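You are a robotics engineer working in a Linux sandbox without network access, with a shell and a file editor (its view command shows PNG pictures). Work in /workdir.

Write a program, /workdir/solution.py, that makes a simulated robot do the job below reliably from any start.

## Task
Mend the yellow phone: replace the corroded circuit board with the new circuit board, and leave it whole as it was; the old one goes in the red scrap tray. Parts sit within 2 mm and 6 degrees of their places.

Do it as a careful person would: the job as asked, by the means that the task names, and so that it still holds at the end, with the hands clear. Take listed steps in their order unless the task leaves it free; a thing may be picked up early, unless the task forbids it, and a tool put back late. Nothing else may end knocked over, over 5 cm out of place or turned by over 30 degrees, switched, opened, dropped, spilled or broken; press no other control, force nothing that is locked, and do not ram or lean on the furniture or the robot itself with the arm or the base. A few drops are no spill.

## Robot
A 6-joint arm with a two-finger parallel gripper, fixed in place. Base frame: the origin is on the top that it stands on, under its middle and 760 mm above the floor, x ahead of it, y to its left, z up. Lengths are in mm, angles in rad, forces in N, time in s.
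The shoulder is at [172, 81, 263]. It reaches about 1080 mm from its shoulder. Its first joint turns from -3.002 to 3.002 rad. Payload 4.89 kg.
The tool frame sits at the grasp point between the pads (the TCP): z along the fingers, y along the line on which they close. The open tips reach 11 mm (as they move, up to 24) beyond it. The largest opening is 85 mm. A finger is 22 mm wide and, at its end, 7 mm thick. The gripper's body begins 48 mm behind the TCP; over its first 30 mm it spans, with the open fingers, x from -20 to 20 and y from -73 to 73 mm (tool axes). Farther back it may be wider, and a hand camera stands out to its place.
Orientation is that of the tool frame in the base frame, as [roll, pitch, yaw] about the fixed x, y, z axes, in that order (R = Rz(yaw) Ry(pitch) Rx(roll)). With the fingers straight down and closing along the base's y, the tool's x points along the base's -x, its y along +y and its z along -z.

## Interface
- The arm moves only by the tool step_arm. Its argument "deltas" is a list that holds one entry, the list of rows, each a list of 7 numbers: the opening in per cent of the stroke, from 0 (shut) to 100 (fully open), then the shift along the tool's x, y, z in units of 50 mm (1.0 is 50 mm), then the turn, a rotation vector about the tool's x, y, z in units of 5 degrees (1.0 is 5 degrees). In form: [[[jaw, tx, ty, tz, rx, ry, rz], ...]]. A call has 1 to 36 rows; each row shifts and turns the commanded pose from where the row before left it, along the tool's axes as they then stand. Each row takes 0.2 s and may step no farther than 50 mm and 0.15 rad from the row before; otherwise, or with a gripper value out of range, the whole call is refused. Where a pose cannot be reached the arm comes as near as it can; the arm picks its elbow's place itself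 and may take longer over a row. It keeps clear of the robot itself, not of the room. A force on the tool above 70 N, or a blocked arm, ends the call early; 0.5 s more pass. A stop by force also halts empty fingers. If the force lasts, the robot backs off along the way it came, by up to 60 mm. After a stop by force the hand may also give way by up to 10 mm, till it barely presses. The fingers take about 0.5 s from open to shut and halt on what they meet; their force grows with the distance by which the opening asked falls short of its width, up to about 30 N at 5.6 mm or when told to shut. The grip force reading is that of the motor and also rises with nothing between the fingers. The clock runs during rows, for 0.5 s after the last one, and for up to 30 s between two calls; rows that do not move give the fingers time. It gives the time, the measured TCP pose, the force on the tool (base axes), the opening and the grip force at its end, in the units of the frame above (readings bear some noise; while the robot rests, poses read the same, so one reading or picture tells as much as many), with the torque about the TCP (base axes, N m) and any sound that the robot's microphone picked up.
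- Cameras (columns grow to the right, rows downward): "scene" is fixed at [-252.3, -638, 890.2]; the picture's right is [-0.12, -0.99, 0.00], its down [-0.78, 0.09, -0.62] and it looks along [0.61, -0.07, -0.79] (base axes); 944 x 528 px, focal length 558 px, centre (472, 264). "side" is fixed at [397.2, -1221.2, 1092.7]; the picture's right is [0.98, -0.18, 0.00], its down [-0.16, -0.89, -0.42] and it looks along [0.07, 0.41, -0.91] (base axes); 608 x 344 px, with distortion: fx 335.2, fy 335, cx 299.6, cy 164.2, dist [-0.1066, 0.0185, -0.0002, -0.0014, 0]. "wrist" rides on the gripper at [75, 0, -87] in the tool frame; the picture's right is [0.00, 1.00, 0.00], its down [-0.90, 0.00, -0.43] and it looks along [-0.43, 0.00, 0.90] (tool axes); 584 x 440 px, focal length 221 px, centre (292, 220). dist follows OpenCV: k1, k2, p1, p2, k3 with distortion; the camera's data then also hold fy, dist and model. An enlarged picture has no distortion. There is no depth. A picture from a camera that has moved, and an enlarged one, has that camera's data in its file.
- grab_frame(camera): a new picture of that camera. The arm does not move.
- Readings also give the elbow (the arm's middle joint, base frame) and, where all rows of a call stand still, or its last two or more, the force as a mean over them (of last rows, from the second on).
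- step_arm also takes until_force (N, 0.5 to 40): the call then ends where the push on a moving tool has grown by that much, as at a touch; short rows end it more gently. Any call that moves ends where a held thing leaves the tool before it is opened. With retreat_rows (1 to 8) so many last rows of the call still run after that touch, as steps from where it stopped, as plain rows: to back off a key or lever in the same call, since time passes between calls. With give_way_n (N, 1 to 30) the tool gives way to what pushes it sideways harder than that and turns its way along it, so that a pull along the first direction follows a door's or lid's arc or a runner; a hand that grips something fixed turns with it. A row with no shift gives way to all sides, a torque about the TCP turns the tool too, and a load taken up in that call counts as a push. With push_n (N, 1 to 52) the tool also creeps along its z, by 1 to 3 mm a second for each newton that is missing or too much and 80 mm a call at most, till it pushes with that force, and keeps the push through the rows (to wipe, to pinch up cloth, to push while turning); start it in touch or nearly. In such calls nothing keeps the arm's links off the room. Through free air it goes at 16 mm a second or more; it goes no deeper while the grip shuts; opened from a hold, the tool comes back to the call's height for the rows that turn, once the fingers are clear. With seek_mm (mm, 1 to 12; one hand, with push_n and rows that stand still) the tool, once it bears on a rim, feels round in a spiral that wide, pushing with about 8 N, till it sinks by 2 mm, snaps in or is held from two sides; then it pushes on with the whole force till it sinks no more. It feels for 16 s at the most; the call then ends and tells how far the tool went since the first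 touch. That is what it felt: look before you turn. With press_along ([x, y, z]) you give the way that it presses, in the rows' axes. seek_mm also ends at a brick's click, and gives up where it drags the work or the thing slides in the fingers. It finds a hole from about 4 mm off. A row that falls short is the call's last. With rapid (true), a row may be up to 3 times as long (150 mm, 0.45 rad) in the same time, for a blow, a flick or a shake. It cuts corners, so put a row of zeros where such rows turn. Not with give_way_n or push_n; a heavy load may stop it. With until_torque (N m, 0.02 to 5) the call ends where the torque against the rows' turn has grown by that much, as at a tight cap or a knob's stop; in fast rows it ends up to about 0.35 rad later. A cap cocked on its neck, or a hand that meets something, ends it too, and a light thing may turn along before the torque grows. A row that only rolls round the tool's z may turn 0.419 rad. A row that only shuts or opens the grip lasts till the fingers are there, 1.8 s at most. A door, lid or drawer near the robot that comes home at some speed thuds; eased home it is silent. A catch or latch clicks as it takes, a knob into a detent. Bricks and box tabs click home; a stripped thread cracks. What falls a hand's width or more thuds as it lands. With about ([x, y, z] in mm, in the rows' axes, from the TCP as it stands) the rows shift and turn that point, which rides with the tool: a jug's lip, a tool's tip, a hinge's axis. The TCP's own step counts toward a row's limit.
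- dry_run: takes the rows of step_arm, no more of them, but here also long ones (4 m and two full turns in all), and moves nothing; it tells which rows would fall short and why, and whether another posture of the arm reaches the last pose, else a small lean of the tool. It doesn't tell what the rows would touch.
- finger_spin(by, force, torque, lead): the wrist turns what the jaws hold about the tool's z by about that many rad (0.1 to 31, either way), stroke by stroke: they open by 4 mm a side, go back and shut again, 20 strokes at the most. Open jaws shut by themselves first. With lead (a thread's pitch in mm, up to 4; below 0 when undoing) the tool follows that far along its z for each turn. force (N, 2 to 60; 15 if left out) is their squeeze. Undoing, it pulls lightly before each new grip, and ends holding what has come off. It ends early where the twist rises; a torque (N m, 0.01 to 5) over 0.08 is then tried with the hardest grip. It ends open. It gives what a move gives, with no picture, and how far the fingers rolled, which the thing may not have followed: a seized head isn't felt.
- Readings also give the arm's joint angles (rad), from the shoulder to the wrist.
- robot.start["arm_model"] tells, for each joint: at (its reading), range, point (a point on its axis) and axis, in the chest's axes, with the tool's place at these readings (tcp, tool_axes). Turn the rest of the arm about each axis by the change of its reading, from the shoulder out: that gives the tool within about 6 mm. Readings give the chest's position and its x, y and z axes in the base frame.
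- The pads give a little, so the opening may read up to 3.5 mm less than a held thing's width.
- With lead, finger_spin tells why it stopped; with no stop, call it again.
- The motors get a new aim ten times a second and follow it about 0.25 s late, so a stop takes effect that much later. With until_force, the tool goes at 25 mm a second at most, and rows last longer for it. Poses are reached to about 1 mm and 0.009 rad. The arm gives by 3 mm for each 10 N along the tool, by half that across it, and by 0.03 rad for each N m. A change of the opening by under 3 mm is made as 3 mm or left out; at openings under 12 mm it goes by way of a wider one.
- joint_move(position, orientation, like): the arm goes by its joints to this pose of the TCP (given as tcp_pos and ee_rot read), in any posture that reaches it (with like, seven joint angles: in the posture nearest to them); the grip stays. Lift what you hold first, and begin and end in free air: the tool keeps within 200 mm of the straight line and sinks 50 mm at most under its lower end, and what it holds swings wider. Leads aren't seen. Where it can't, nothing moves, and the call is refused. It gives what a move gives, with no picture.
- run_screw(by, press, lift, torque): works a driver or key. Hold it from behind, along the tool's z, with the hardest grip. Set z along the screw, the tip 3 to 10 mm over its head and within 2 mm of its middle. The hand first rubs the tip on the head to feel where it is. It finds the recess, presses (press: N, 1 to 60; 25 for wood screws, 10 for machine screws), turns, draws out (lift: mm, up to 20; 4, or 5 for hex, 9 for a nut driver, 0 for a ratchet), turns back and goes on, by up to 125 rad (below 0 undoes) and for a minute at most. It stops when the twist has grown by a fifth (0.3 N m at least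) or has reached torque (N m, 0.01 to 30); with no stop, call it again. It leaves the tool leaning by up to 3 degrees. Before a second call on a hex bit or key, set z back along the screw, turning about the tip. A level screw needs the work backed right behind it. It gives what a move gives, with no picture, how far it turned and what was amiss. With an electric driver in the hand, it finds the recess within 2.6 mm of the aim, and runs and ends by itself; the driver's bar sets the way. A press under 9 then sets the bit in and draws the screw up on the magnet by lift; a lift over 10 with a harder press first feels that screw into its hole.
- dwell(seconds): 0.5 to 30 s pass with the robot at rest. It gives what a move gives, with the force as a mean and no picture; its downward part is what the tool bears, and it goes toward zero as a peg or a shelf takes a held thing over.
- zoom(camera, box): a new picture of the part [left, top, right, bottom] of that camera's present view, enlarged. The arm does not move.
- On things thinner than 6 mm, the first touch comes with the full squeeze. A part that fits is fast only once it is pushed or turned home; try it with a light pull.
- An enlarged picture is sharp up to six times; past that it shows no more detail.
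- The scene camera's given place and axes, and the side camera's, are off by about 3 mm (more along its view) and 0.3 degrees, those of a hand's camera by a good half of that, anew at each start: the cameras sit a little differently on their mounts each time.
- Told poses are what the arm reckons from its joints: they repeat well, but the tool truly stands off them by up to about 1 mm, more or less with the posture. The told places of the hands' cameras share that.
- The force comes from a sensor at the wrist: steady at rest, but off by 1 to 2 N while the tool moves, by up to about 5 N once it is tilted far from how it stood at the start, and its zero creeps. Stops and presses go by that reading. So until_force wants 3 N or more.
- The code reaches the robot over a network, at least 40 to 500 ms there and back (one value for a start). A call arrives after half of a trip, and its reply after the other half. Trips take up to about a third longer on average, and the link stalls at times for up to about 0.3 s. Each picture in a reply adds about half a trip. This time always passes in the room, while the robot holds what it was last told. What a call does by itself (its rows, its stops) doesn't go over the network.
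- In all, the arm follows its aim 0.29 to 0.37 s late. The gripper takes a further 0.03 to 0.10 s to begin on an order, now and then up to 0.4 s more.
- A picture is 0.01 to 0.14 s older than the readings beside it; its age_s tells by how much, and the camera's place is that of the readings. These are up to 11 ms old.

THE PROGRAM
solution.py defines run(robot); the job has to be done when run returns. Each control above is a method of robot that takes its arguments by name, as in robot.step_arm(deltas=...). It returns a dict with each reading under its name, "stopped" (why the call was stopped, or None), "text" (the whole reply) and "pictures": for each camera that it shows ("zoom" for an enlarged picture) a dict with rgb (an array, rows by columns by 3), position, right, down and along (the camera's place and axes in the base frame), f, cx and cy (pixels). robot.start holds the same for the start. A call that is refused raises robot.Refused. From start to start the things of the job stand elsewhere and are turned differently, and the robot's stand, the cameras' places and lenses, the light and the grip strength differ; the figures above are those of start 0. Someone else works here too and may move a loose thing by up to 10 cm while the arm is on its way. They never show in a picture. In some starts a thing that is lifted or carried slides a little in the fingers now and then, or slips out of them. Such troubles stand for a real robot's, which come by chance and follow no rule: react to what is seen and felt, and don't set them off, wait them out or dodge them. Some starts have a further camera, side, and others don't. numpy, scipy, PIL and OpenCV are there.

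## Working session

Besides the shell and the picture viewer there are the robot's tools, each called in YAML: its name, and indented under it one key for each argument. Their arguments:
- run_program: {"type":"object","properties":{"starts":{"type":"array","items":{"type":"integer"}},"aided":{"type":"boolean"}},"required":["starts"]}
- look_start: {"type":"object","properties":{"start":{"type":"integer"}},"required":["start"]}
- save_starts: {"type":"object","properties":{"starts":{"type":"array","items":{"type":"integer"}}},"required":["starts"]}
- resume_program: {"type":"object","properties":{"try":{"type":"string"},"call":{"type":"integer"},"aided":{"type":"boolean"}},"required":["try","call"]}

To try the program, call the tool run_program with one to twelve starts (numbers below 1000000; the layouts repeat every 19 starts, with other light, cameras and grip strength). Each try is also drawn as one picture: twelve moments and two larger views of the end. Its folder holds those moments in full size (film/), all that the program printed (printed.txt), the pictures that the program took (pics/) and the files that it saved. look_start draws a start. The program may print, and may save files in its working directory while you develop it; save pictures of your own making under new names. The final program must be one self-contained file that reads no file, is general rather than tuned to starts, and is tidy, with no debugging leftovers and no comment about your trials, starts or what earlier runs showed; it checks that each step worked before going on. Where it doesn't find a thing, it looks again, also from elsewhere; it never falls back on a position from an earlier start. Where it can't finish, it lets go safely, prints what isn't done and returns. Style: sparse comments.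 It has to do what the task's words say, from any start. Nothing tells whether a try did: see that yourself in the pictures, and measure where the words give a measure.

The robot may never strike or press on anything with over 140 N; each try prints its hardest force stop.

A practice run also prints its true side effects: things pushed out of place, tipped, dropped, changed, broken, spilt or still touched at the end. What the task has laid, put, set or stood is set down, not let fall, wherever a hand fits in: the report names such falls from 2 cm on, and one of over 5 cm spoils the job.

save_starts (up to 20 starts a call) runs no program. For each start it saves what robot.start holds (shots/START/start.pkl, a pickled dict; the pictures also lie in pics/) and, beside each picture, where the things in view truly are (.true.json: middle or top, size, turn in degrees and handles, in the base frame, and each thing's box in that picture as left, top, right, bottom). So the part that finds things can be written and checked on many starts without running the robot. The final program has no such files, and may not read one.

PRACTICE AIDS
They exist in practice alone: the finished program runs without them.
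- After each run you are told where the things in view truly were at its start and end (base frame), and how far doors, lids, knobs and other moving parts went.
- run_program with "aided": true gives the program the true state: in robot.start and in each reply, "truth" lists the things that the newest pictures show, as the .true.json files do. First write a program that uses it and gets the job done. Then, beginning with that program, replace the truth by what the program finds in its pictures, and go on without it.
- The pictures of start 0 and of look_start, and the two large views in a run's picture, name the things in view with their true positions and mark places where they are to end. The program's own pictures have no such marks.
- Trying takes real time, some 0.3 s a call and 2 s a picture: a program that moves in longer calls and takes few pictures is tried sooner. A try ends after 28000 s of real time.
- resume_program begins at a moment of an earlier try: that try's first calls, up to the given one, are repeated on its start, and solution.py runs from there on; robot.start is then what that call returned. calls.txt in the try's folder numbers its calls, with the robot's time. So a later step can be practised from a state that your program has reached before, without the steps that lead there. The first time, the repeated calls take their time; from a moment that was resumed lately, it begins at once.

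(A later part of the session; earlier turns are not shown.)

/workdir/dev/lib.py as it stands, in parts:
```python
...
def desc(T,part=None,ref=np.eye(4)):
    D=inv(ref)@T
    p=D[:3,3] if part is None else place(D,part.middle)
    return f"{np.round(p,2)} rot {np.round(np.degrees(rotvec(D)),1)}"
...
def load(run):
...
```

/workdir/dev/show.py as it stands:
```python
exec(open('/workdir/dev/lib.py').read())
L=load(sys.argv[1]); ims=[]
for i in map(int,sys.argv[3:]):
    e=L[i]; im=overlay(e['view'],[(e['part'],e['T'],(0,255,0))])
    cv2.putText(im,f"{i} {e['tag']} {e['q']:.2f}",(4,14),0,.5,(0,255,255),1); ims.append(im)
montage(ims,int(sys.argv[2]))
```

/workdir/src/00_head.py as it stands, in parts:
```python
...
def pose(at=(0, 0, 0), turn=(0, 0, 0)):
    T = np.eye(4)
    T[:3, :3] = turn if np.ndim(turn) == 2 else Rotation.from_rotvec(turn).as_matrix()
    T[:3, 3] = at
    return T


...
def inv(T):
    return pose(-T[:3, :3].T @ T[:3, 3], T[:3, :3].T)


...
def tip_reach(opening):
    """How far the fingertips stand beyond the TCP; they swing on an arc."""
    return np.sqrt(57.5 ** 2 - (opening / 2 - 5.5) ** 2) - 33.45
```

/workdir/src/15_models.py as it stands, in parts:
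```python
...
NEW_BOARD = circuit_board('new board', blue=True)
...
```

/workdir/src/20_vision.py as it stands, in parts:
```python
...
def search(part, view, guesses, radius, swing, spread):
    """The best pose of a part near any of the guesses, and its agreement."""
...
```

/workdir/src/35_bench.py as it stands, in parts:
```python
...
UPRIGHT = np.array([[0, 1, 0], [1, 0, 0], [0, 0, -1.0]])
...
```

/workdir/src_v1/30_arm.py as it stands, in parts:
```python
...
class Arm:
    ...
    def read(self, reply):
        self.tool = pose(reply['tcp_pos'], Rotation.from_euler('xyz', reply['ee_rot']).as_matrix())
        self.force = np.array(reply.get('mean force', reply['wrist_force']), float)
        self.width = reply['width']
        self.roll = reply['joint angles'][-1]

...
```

run_program:
  starts: [4,8,13,17]

```text
start 4: the program ran to its end; ended at 432 s after 281 calls; force stops 0; side effects: none; picture: runs/023_start4/film.png
truly, at the start (base frame, mm): new circuit board middle [425.0, -20.0, 17.0], turned 180.0 degrees; phone shell middle [630.0, -20.0, 43.0], turned 180.0 degrees; red scrap tray top [830.0, -20.0, 12.0], turned 180.0 degrees; phone holder middle [630.0, -20.0, 26.0], turned 180.0 degrees; blue repair mat middle [630.0, -10.0, 8.0], turned 180.0 degrees; screw dish middle [325.0, -165.0, 7.0], turned 180.0 degrees
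truly, at the end (base frame, mm): new circuit board middle [630.0, -20.0, 40.0], turned -180.0 degrees; phone shell middle [630.0, -20.0, 43.0], turned 180.0 degrees; corroded circuit board middle [831.0, -23.0, 14.0], turned -3.0 degrees; red scrap tray top [830.0, -23.0, 12.0], turned 177.0 degrees; scrap tray middle [830.0, -23.0, 19.0], turned 177.0 degrees; phone holder middle [630.0, -20.0, 26.0], turned 180.0 degrees; blue repair mat middle [630.0, -10.0, 8.0], turned -180.0 degrees; phone leaflet middle [1143.0, -113.0, 133.0], turned -172.0 degrees; speaker module middle [1028.0, -261.0, 18.0], turned -180.0 degrees; opening strip middle [869.0, -329.0, 12.0], turned -175.0 degrees; tweezer leg middle [918.0, -339.0, 16.0], turned to -0.0 degrees (shut 0.0, open 3.0); opened phone middle [1028.0, -324.0, 16.0], turned -180.0 degrees; pointed spudger middle [897.0, -380.0, 15.0], turned -171.0 degrees; dust brush middle [889.0, -402.0, 15.0], turned -172.0 degrees; board cover middle [1028.0, -368.0, 18.0], turned -180.0 degrees; bit wallet middle [698.0, -395.0, 18.0], turned 177.0 degrees
truly, parts that move: wallet flap turns from 178 (shut) to 0 (open) degrees: 0 at the start, 0 to 0 on the way, 0 at the end; tweezer leg turns from 0 (shut) to 3 (open) degrees: -0 at the start, -0 to -0 on the way, -0 at the end; temperature dial turns from 0 (shut) to 120 (open) degrees: 0 at the start, 0 to 0 on the way, 0 at the end
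170 [22] hunt corroded board [201.1  -2.6  13.9] r[  0.   -0.3 176.5] 0.99 (np.float64(0.98), np.float64(0.1))
186 not inserted new board
213 not inserted new board
240 not inserted new board
The phone is mended.

start 8: the program ran to its end; ended at 157 s after 103 calls; force stops 0; side effects: none; picture: runs/023_start8/film.png
truly, at the start (base frame, mm): new circuit board middle [425.0, -20.0, 17.0], turned 180.0 degrees; phone shell middle [630.0, -20.0, 43.0], turned 180.0 degrees; red scrap tray top [830.0, -20.0, 12.0], turned 180.0 degrees
truly, at the end (base frame, mm): new circuit board middle [425.0, -20.0, 17.0], turned 180.0 degrees; camera block middle [559.0, -104.0, 11.0], turned -180.0 degrees; battery pack middle [729.0, -11.0, 11.0], turned 180.0 degrees; camera cover middle [726.0, -82.0, 12.0], turned 180.0 degrees; loudspeaker middle [730.0, 55.0, 12.0], turned 180.0 degrees; phone shell middle [525.0, -20.0, 15.0], turned 180.0 degrees; corroded circuit board middle [829.0, -44.0, 14.0], turned 180.0 degrees; red scrap tray top [836.0, -43.0, 12.0], turned 180.0 degrees; scrap tray middle [836.0, -43.0, 19.0], turned 180.0 degrees; phone holder middle [630.0, -20.0, 26.0], turned 180.0 degrees; blue repair mat middle [630.0, -10.0, 8.0], turned 180.0 degrees; opening strip middle [869.0, -330.0, 12.0], turned -175.0 degrees; speaker module middle [1027.0, -262.0, 18.0], turned 180.0 degrees; tweezer leg middle [917.0, -339.0, 16.0], turned to -0.0 degrees (shut 0.0, open 3.0); tweezers middle [918.0, -348.0, 12.0], turned 164.0 degrees; phone leaflet middle [1165.0, -101.0, 133.0], turned 179.0 degrees
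truly, parts that move: wallet flap turns from 178 (shut) to 0 (open) degrees: 0 at the start, 0 to 0 on the way, 0 at the end; tweezer leg turns from 0 (shut) to 3 (open) degrees: -0 at the start, -0 to -0 on the way, -0 at the end; temperature dial turns from 0 (shut) to 120 (open) degrees: 0 at the start, 0 to 0 on the way, 0 at the end
155 [22] hunt corroded board [199.6 -23.3  14.1] r[ 0.5  0.3 -0. ] 0.97 (np.float64(0.84), np.float64(-0.1))
Stopped: the corroded board lies where it cannot be gripped. Not done: put the corroded board in the tray; fit the new board; fit the camera block; fit the camera cover; fit the loudspeaker; fit the battery; fit the shell; check the tray

start 13: the program ran to its end; ended at 195 s after 129 calls; force stops 0; side effects: none; picture: runs/023_start13/film.png
truly, at the start (base frame, mm): new circuit board middle [425.0, -20.0, 17.0], turned 180.0 degrees; phone shell middle [630.0, -20.0, 43.0], turned 180.0 degrees; red scrap tray top [830.0, -20.0, 12.0], turned 180.0 degrees; phone holder middle [630.0, -20.0, 26.0], turned 180.0 degrees; screw dish middle [325.0, -165.0, 7.0], turned 180.0 degrees; blue repair mat middle [630.0, -10.0, 8.0], turned 180.0 degrees; wallet flap middle [595.0, -389.0, 13.0], turned to 0.0 degrees (shut 178.0, open 0.0); temperature dial middle [222.0, -263.0, 30.0], turned to 0.0 degrees (shut 0.0, open 120.0); bit wallet middle [698.0, -395.0, 18.0], turned 177.0 degrees; warming plate middle [240.0, -380.0, 35.0], turned -178.0 degrees
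truly, at the end (base frame, mm): new circuit board middle [425.0, -20.0, 17.0], turned 180.0 degrees; camera block middle [557.0, -104.0, 11.0], turned 180.0 degrees; battery pack middle [729.0, -11.0, 11.0], turned 180.0 degrees; camera cover middle [725.0, -82.0, 12.0], turned 180.0 degrees; loudspeaker middle [729.0, 54.0, 12.0], turned 180.0 degrees; phone shell middle [525.0, -19.0, 15.0], turned 180.0 degrees; corroded circuit board middle [828.0, -44.0, 14.0], turned 180.0 degrees; red scrap tray top [822.0, -43.0, 12.0], turned -179.0 degrees; scrap tray middle [822.0, -43.0, 19.0], turned -179.0 degrees; phone holder middle [630.0, -20.0, 26.0], turned 180.0 degrees; blue repair mat middle [630.0, -10.0, 8.0], turned 180.0 degrees; opening strip middle [869.0, -329.0, 12.0], turned -175.0 degrees; speaker module middle [1028.0, -261.0, 18.0], turned -180.0 degrees; tweezer leg middle [918.0, -339.0, 16.0], turned to -0.0 degrees (shut 0.0, open 3.0); tweezers middle [918.0, -348.0, 12.0], turned 164.0 degrees; phone leaflet middle [1168.0, -74.0, 133.0], turned -172.0 degrees
truly, parts that move: wallet flap turns from 178 (shut) to 0 (open) degrees: 0 at the start, 0 to 0 on the way, 0 at the end; temperature dial turns from 0 (shut) to 120 (open) degrees: 0 at the start, 0 to 0 on the way, 0 at the end; tweezer leg turns from 0 (shut) to 3 (open) degrees: -0 at the start, -0 to -0 on the way, -0 at the end
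144 [22] hunt corroded board [198.5 -23.4  13.7] r[ 0.7  0.8 -0.3] 0.98 (np.float64(0.92), np.float64(-18.9))
146 [23] hunt corroded board [198.5 -23.1  10.8] r[ 4.2 -0.7 -0.2] 0.64 (np.float64(0.73), np.float64(-6.8))
148 [24] hunt corroded board [200.  -22.4  24.5] r[-12.    3.9   0.9] 0.61 (np.float64(0.6), np.float64(-3.0))
154 [26] hunt corroded board [198.3 -23.6  13.7] r[ 0.6  0.4 -0.3] 0.98 (np.float64(0.9), np.float64(-18.5))
156 [27] hunt corroded board [199.6 -19.5  35. ] r[ -3.7 -16.8   1. ] 0.40 (np.float64(0.46), np.float64(-0.2))
168 [29] hunt corroded board [198.4 -23.5  13.4] r[ 0.2  0.4 -0.2] 0.98 (np.float64(0.93), np.float64(-18.6))
170 [30] hunt corroded board [198.7 -23.3  16.7] r[-4.1 -3.7  0.1] 0.68 (np.float64(0.68), np.float64(-12.8))
171 [31] hunt corroded board [199.5 -21.5  21.1] r[10.3  2.1 -1.3] 0.63 (np.float64(0.41), np.float64(-21.3))
192 [33] hunt corroded board [198.4 -23.4  13.3] r[ 0.2  0.3 -0.3] 0.96 (np.float64(0.93), np.float64(-18.6))
194 [34] hunt corroded board [199.5 -19.   23.2] r[ 9.1 -6.6 -2. ] 0.50 (np.float64(0.38), np.float64(-20.6))
Stopped: the corroded board was not found. Not done: put the corroded board in the tray; fit the new board; fit the camera block; fit the camera cover; fit the loudspeaker; fit the battery; fit the shell; check the tray

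start 17: the program ran to its end; ended at 202 s after 127 calls; force stops 0; side effects: none; picture: runs/023_start17/film.png
truly, at the start (base frame, mm): new circuit board middle [322.0, -350.0, 17.0], turned 135.0 degrees; phone shell middle [467.0, -495.0, 43.0], turned 135.0 degrees; red scrap tray top [608.0, -636.0, 12.0], turned 135.0 degrees; screw dish middle [148.0, -382.0, 7.0], turned 135.0 degrees; temperature dial middle [6.0, -378.0, 30.0], turned to 0.0 degrees (shut 0.0, open 120.0); warming plate middle [-64.0, -474.0, 35.0], turned 137.0 degrees; warming plate switch middle [-26.0, -359.0, 31.0], turned to -12.0 degrees (shut -12.0, open 12.0); wallet flap middle [181.0, -731.0, 13.0], turned to 0.0 degrees (shut 178.0, open 0.0); star bit middle [245.0, -757.0, 16.0], turned 132.0 degrees; cross bit middle [249.0, -764.0, 16.0], turned 132.0 degrees; phone holder middle [467.0, -495.0, 26.0], turned 135.0 degrees; star bit middle [210.0, -785.0, 16.0], turned 132.0 degrees; star bit middle [260.0, -773.0, 16.0], turned 132.0 degrees; battery clip middle [-151.0, -304.0, 53.0], turned to -0.0 degrees (shut 0.0, open 100.0); cross bit middle [215.0, -790.0, 16.0], turned 132.0 degrees; cross bit middle [264.0, -780.0, 16.0], turned 132.0 degrees
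truly, at the end (base frame, mm): new circuit board middle [322.0, -350.0, 17.0], turned 135.0 degrees; camera block middle [357.0, -503.0, 11.0], turned 134.0 degrees; battery pack middle [543.0, -558.0, 11.0], turned 135.0 degrees; camera cover middle [491.0, -606.0, 12.0], turned 135.0 degrees; loudspeaker middle [591.0, -512.0, 12.0], turned 135.0 degrees; phone shell middle [393.0, -420.0, 15.0], turned 135.0 degrees; corroded circuit board middle [593.0, -650.0, 14.0], turned 135.0 degrees; red scrap tray top [596.0, -651.0, 12.0], turned 135.0 degrees; scrap tray middle [596.0, -651.0, 19.0], turned 135.0 degrees; phone holder middle [467.0, -495.0, 26.0], turned 135.0 degrees; blue repair mat middle [474.0, -488.0, 8.0], turned 135.0 degrees; opening strip middle [417.0, -883.0, 12.0], turned 140.0 degrees; tweezer leg middle [445.0, -924.0, 16.0], turned to -0.0 degrees (shut 0.0, open 3.0); tweezers middle [438.0, -930.0, 12.0], turned 119.0 degrees; phone leaflet middle [826.0, -896.0, 133.0], turned 150.0 degrees; opened phone middle [533.0, -991.0, 16.0], turned 135.0 degrees
truly, parts that move: temperature dial turns from 0 (shut) to 120 (open) degrees: 0 at the start, 0 to 0 on the way, 0 at the end; warming plate switch turns from -12 (shut) to 12 (open) degrees: -12 at the start, -12 to -12 on the way, -12 at the end; wallet flap turns from 178 (shut) to 0 (open) degrees: 0 at the start, 0 to 0 on the way, 0 at the end; battery clip turns from 0 (shut) to 100 (open) degrees: -0 at the start, -0 to -0 on the way, -0 at the end; tweezer leg turns from 0 (shut) to 3 (open) degrees: -0 at the start, -0 to -0 on the way, -0 at the end
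148 [22] hunt corroded board [198.8 -19.4  13.8] r[ 0.8  0.5 -0.5] 0.98 (np.float64(0.9), np.float64(-18.8))
149 [23] hunt corroded board [198.4 -18.9   8.1] r[ 7.7  2.7 -0.9] 0.60 (np.float64(0.63), np.float64(-32.5))
151 [24] hunt corroded board [198.  -18.4  23.8] r[-10.9 -13.7   0.1] 0.54 (np.float64(0.47), np.float64(-6.7))
158 [26] hunt corroded board [198.9 -19.3  13.6] r[ 0.6  0.4 -0.5] 0.96 (np.float64(0.94), np.float64(-18.8))
160 [27] hunt corroded board [198.8 -19.3  13.6] r[ 1.4 -0.2 -0.5] 0.93 (np.float64(0.93), np.float64(-19.2))
173 [29] hunt corroded board [198.7 -19.6  13.5] r[ 0.6  0.2 -0.5] 0.97 (np.float64(0.97), np.float64(-18.7))
174 [30] hunt corroded board [198.9 -15.3  31.9] r[-2.9 22.  -1.1] 0.30 (np.float64(0.38), np.float64(-6.0))
198 [32] hunt corroded board [198.7 -19.6  12.7] r[-0.1  0.2 -0.5] 0.97 (np.float64(0.97), np.float64(-18.9))
200 [33] hunt corroded board [198.  -17.6  20. ] r[ 8.6 -0.9  0.5] 0.55 (np.float64(0.4), np.float64(-20.8))
Stopped: the corroded board was not found. Not done: put the corroded board in the tray; fit the new board; fit the camera block; fit the camera cover; fit the loudspeaker; fit the battery; fit the shell; check the tray
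```

```bash
cd /workdir; awk '/grasp corroded/{c=1} c{print; n++} n>26{exit}' runs/023_start8/trace.txt | cut -c1-170 | sed 's/|J.*//'; echo; awk '/grasp new/{c=1} c{print; n++} n>10{exit}' runs/023_start4/trace.txt | cut -c1-170 | sed 's/|J.*//'; grep anchor runs/023_start4/trace.txt
```

```text
## 129 c82 grasp corroded board [-0.    0.   57.36] [0. 0. 0.] 60.00
130.6 c83 [ 0.18 -0.31 82.33] [-3.14, 0.002, 1.571] F[-0.3, 0.0, 1.4] M[-0.01, -0.07, 0.01] w60.0 g0.0    
## 131 c84 [18] see corroded board [-0.6 -0.1 40.1] r[ 0.2 -0.1 -0.4] 0.93 
133.2 c85 [-0.62 -0.71 57.43] [-3.14, 0.0, 1.562] F[0.1, 0.5, 1.7] M[-0.07, 0.02, 0.02] w60.0 g0.0 {'until_force': 6}   
134.8 c86 [-0.52 -0.71 57.63] [-3.14, 0.0, 1.562] F[0.0, 0.4, 2.1] M[-0.06, -0.01, 0.02] w50.7 g28.9    
136.8 c87 [-0.62 -0.61 64.43] [-3.14, 0.0, 1.562] F[-0.2, 0.6, 0.8] M[-0.09, -0.04, 0.01] w50.7 g29.2    
137.8 c88 [-0.42 -0.91 69.73] [-3.14, 0.0, 1.562] F[-0.4, 0.4, -0.1] M[-0.05, -0.08, 0.0] w50.7 g29.4    
140.0 c89 [199.28  -0.94  88.83] [-3.14, 0.005, 1.571] F[-1.0, 0.2, 0.2] M[-0.03, -0.15, 0.0] w50.7 g28.8    
## 140 c90 [19] tray scrap tray [199.8   0.3  29.2] r[-0.   0.  -0.2] 0.94 
141.9 c91 [199.98  -0.54  69.43] [-3.14, 0.005, 1.571] F[0.0, 0.3, 0.7] M[-0.03, -0.02, 0.01] w50.7 g29.4    
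144.1 c92 [199.88  -0.44  35.43] [-3.14, 0.005, 1.571] F[-0.1, 0.4, 0.6] M[-0.04, -0.02, 0.01] w50.7 g29.3 {'until_force': 5}   
146.0 c93 [199.98  -0.54  33.03] [-3.14, 0.005, 1.571] F[0.1, 0.6, 1.2] M[-0.1, 0.03, 0.01] w50.7 g28.9 {'until_force': 4.0} stopped in row 6: the force on the tool chang
## 146 c93 set down corroded board 0.44 0.00 0.27
147.6 c94 [200.18  -0.54  33.03] [-3.14, 0.005, 1.571] F[0.2, 0.5, 2.1] M[-0.06, 0.04, 0.0] w54.7 g0.1    
148.6 c95 [199.18  -0.94  68.23] [-3.142, 0.005, 1.569] F[-0.3, -0.5, -0.6] M[0.09, -0.05, 0.0] w54.7 g0.1    
149.8 c96 [199.78   0.06  67.63] [-3.14, 0.005, 1.569] F[-0.5, -0.2, -0.4] M[0.05, -0.08, 0.0] w60.8 g0.1    
## 150 c97 [20] see corroded board [192.5  -5.   14. ] r[-2.3 -2.8 -0. ] 0.30 
151.9 c98 [199.77 -70.74 150.23] [-3.14, -0.002, 1.571] F[-0.1, 0.2, 0.5] M[-0.03, -0.01, 0.0] w85.1 g0.1    
## 152 c99 [21] scan corroded board [199.8 -23.2  13.3] r[ 0.4 -1.3 -0. ] 0.94 
154.8 c100 [199.52 -32.94  85.03] [-3.14, -0.002, 1.571] F[0.1, -0.7, 1.2] M[0.12, 0.0, 0.01] w85.1 g0.0    
## 155 c101 [22] hunt corroded board [199.6 -23.3  14.1] r[ 0.5  0.3 -0. ] 0.97 (np.float64(0.84), np.float64(-0.1))
## 155 c102 [23] end None  0.00 

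## 173 c103 grasp new board [ 0.    0.   57.36] [0. 0. 0.] 60.00
174.2 c104 [  0.26 -40.4   67.43] [3.138, 0.002, 1.574] F[-0.2, -0.2, 0.2] M[0.02, -0.03, -0.01] w67.2 g0.1    
176.4 c105 [-204.98   -0.82   68.03] [-3.14, -0.005, 1.574] F[0.3, 0.1, 0.3] M[-0.01, 0.04, 0.0] w60.3 g0.0    
## 176 c106 [24] see new board [-205.    -0.6   16.6] r[ 0.  -0.2  0. ] 0.97 
179.5 c107 [-204.48   -1.02   33.43] [-3.138, -0.005, 1.574] F[-0.4, 0.2, 0.1] M[-0.03, -0.04, 0.0] w60.3 g0.0 {'until_force': 6}   
181.2 c108 [-204.58   -1.02   33.53] [3.14, 0.0, 1.567] F[0.2, -0.4, 0.3] M[0.1, 0.07, 0.01] w50.7 g34.2    
183.2 c109 [-204.38   -0.82   40.73] [3.14, 0.002, 1.565] F[0.0, 0.1, -0.5] M[-0.03, 0.0, 0.0] w50.7 g33.8    
184.3 c110 [-205.08   -0.82   68.93] [3.14, 0.002, 1.565] F[-0.1, 0.0, 0.0] M[0.0, -0.01, 0.0] w50.7 g34.0    
186.5 c111 [ 0.32 -1.4  68.43] [3.14, 0.002, 1.567] F[0.2, -0.1, 0.2] M[0.0, 0.02, 0.0] w50.7 g34.3    
## 186 c112 [25] in hand new board [0.3 0.  1. ] r[ 0.2 -0.6  0.1] 0.88 
## 186 c112 not inserted new board
## 173 c103 anchor phone [-0.16 -0.38  0.  ] 0.04
## 200 c121 anchor phone [-0.18 -0.04 -0.  ] -0.00
## 227 c138 anchor phone [-0.05  0.22 -0.  ] -0.02
## 253 c155 anchor phone [0.16 0.04 0.  ] 0.02
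```

```bash
cd /workdir; python dev/show.py 023_start8 3 19 20 21 22; awk '/set down corroded/{c=1} c{print; n++} n>6{exit}' runs/022_start12/trace.txt | cut -c1-170 | sed 's/|J.*//';  awk '/set down corroded/{c=1} c{print; n++} n>4{exit}' runs/023_start4/trace.txt | cut -c1-170 | sed 's/|J.*//'; awk '/set down corroded/{c=1} c{print; n++} n>4{exit}' runs/023_start13/trace.txt | cut -c1-170 | sed 's/|J.*//'; grep -h "in hand new" runs/02[23]*/trace.txt
```

```text
## 165 c90 set down corroded board 1.21
166.6 c91 [199.87  -0.    33.16] [3.141, 0.002, 1.567] F[-1.1, 0.1, 0.7] M[0.02, -0.17, 0.02] w54.4 g0.0    
167.9 c92 [199.87   0.1   40.76] [3.141, 0.002, 1.567] F[-0.2, 0.8, -1.3] M[-0.11, -0.03, 0.03] w54.0 g0.1    
169.7 c93 [199.97  -0.    40.86] [3.141, 0.002, 1.567] F[-0.4, 0.7, -0.6] M[-0.11, -0.07, 0.02] w40.7 g0.2    
171.0 c94 [200.17  -0.5   73.86] [3.14, 0.002, 1.567] F[-0.8, 0.3, -0.7] M[-0.03, -0.12, 0.02] w40.7 g0.1    
173.3 c95 [ 0.46 -0.05 75.26] [3.14, 0.002, 1.567] F[-0.2, 0.0, -0.1] M[-0.01, -0.02, 0.03] w85.1 g0.1    
## 173 c96 [20] chassis chassis [-0.4  1.  38.9] r[-0.1 -0.1 -0. ] 0.81 
## 156 c93 set down corroded board 0.54 0.00 0.24
157.8 c94 [199.72   0.31  32.63] [3.142, 0.002, -1.573] F[-0.4, -0.2, 0.3] M[0.04, -0.03, 0.0] w54.9 g0.1    
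158.9 c95 [199.91   0.41  68.23] [-3.14, 0.002, -1.573] F[0.0, 0.0, -0.8] M[0.01, 0.0, -0.01] w54.9 g0.1    
160.4 c96 [199.81   0.41  68.03] [3.142, 0.002, -1.573] F[0.0, -0.1, -0.8] M[0.02, -0.01, 0.0] w60.0 g0.0    
## 160 c97 [20] see corroded board [208.   -5.1  11.9] r[ -8.4  -5.7 179.1] 0.29 
## 137 c94 set down corroded board 0.50 0.00 0.23
138.0 c95 [199.38   1.27  33.26] [3.14, 0.003, 1.569] F[-0.4, 0.7, 1.6] M[-0.12, -0.07, 0.01] w54.0 g0.0    
139.0 c96 [199.28   0.67  68.56] [3.14, 0.003, 1.569] F[0.2, -0.6, -1.0] M[0.06, 0.01, 0.0] w54.0 g0.0    
140.1 c97 [199.28   0.97  68.46] [3.14, 0.003, 1.569] F[0.6, -0.2, -0.8] M[0.01, 0.08, -0.01] w60.1 g0.0    
## 140 c98 [20] see corroded board [191.5  -4.5  13.1] r[-2.9 -1.6 -0.1] 0.35 
## 148 c106 [23] in hand new board [ 0.3 -0.2  0.2] r[ 0.2 -0.8 -0. ] 0.97 
## 185 c106 [23] in hand new board [-0.3 -0.1  0.1] r[ 0.2  0.  -0. ] 0.97 
## 176 c106 [23] in hand new board [ 0.1 -0.3  0.3] r[ 0.  -0.3  0. ] 0.95 
## 152 c106 [23] in hand new board [ 0.2 -0.3  0.3] r[ 0.4  0.  -0.5] 0.97 
## 190 c106 [23] in hand new board [-0.1 -0.1  0.4] r[ 0.1  0.3 -0. ] 0.96 
## 155 c107 [23] in hand new board [-0.8 -0.2  0.7] r[0.2 0.6 0.1] 0.95 
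## 145 c106 [23] in hand new board [0.5 0.3 0.7] r[ 0.7 -0.6  0. ] 0.92 
## 167 c106 [23] in hand new board [0.7 0.  0.9] r[ 0.1 -1.  -0.1] 0.94 
## 173 c106 [23] in hand new board [0.2 0.2 0.4] r[ 0.2 -0.4  0.1] 0.98 
## 153 c112 [24] in hand new board [ 0.6 -0.2  0.4] r[-0.2 -0.2 -0.1] 0.94 
## 186 c112 [25] in hand new board [0.3 0.  1. ] r[ 0.2 -0.6  0.1] 0.88 
## 213 c129 [29] in hand new board [ 0.3 -0.2  0.9] r[-0.  -0.7 -0.1] 0.88 
## 240 c146 [33] in hand new board [ 0.3 -0.2  1.2] r[ 0.1 -0.7 -0.1] 0.86 
## 267 c163 [37] in hand new board [0.2 0.1 0.4] r[ 0.2 -0.5 -0.1] 0.98 
```

View /tmp/m.png

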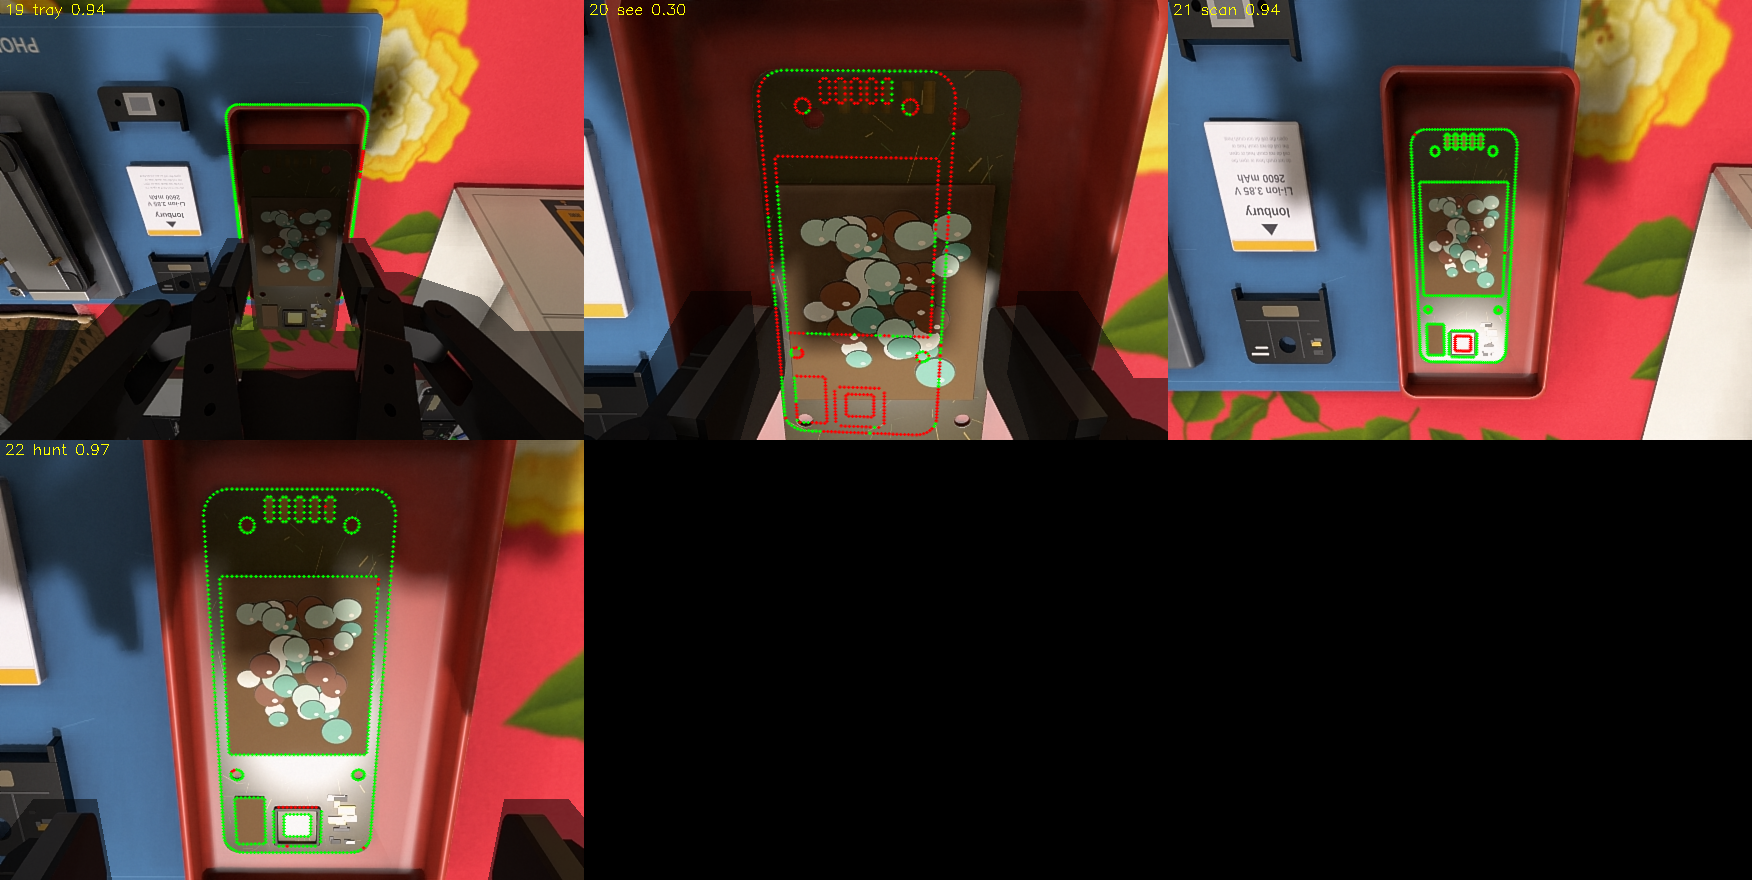

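```bash
cd /workdir; cat > /tmp/t2.py <<'EOF'
exec(open('/workdir/dev/lib.py').read())
import os
for d in sorted(glob.glob('/workdir/runs/02[23]*')):
    r=os.path.basename(d)
    for i,e in enumerate(load(r+'/')):
        if e['tag']=='in hand' and e['part'] is NEW_BOARD:
            v=e['view']; out=[]
            for sp in ((0.15,3,1.0,0.05,0.004,0.01),(0.15,3,1.0,0.05,0.04,0.01)):
                T0=v.tool@inv(pose((0,0,36.9+tip_reach(51)),UPRIGHT))
                T,q=search(NEW_BOARD,v,[T0],8,0,sp)
                out.append(f"{desc(T@pose(-NEW_BOARD.middle*0),NEW_BOARD,T0)} {q:.2f}")
            print(r,i,*out,sep=' | ')
EOF
python /tmp/t2.py
```

```text
022_start0 | 23 | [ 0.09 -0.51 40.39] rot [ 0.1 -0.9 -0. ] 0.97 | [ 0.07 -0.51 40.44] rot [ 0.1 -1.6  0. ] 0.97
022_start1 | 23 | [-0.09  0.62 39.81] rot [ 0.4 -0.2  0.1] 0.97 | [-0.09  0.62 39.82] rot [ 0.4 -0.3  0.1] 0.97
022_start10 | 23 | [ 0.02  0.06 40.26] rot [ 0.4 -0.4 -0. ] 0.93 | [ 0.    0.05 40.26] rot [ 0.4 -0.7 -0. ] 0.95
022_start11 | 23 | [-0.12 -1.01 40.26] rot [ 0.4 -0.1 -0.4] 0.97 | [-0.13 -1.01 40.26] rot [ 0.4 -0.2 -0.4] 0.97
022_start12 | 23 | [-0.32  0.02 40.15] rot [0.3 0.3 0. ] 0.96 | [-0.31  0.02 40.13] rot [0.4 0.6 0. ] 0.97
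022_start14 | 23 | [ 0.19  0.   40.63] rot [0.4 0.5 0. ] 0.97 | [ 0.21  0.02 40.59] rot [0.4 1.3 0. ] 0.98
022_start15 | 23 | [ 0.23  0.69 40.63] rot [ 0.6 -0.7 -0.1] 0.92 | [ 0.15  0.63 40.89] rot [ 0.1 -3.1 -0.1] 0.97
022_start16 | 23 | [ 0.02  0.2  40.44] rot [ 0.2 -1.   0.1] 0.91 | [-0.04  0.22 40.63] rot [ 0.2 -2.5  0.2] 0.96
022_start18 | 23 | [-0.18 -0.39 39.74] rot [ 0.  -0.5  0.1] 0.98 | [-0.2  -0.39 39.76] rot [-0.1 -1.1  0.1] 0.98
022_start2 | 24 | [ 0.   -0.16 40.41] rot [-0.2 -0.3  0.2] 0.94 | [-0.03 -0.11 40.37] rot [ 0.2 -1.1  0.2] 0.96
023_start4 | 25 | [ 0.28  0.43 41.45] rot [ 0.2 -0.6  0.1] 0.87 | [ 0.18  0.47 41.66] rot [ 0.3 -3.1  0.1] 0.97
023_start4 | 29 | [ 0.25  0.19 41.51] rot [-0.1 -0.8 -0.1] 0.89 | [ 0.18  0.23 41.68] rot [-0.  -2.8 -0.1] 0.97
023_start4 | 33 | [ 0.26  0.22 41.5 ] rot [ 0.5 -0.9 -0.1] 0.86 | [ 0.18  0.22 41.91] rot [ 0.2 -3.6 -0.1] 0.97
023_start4 | 37 | [ 0.2   0.12 41.04] rot [ 0.2 -0.5 -0.1] 0.98 | [ 0.19  0.12 41.07] rot [ 0.2 -0.8 -0.1] 0.98
```

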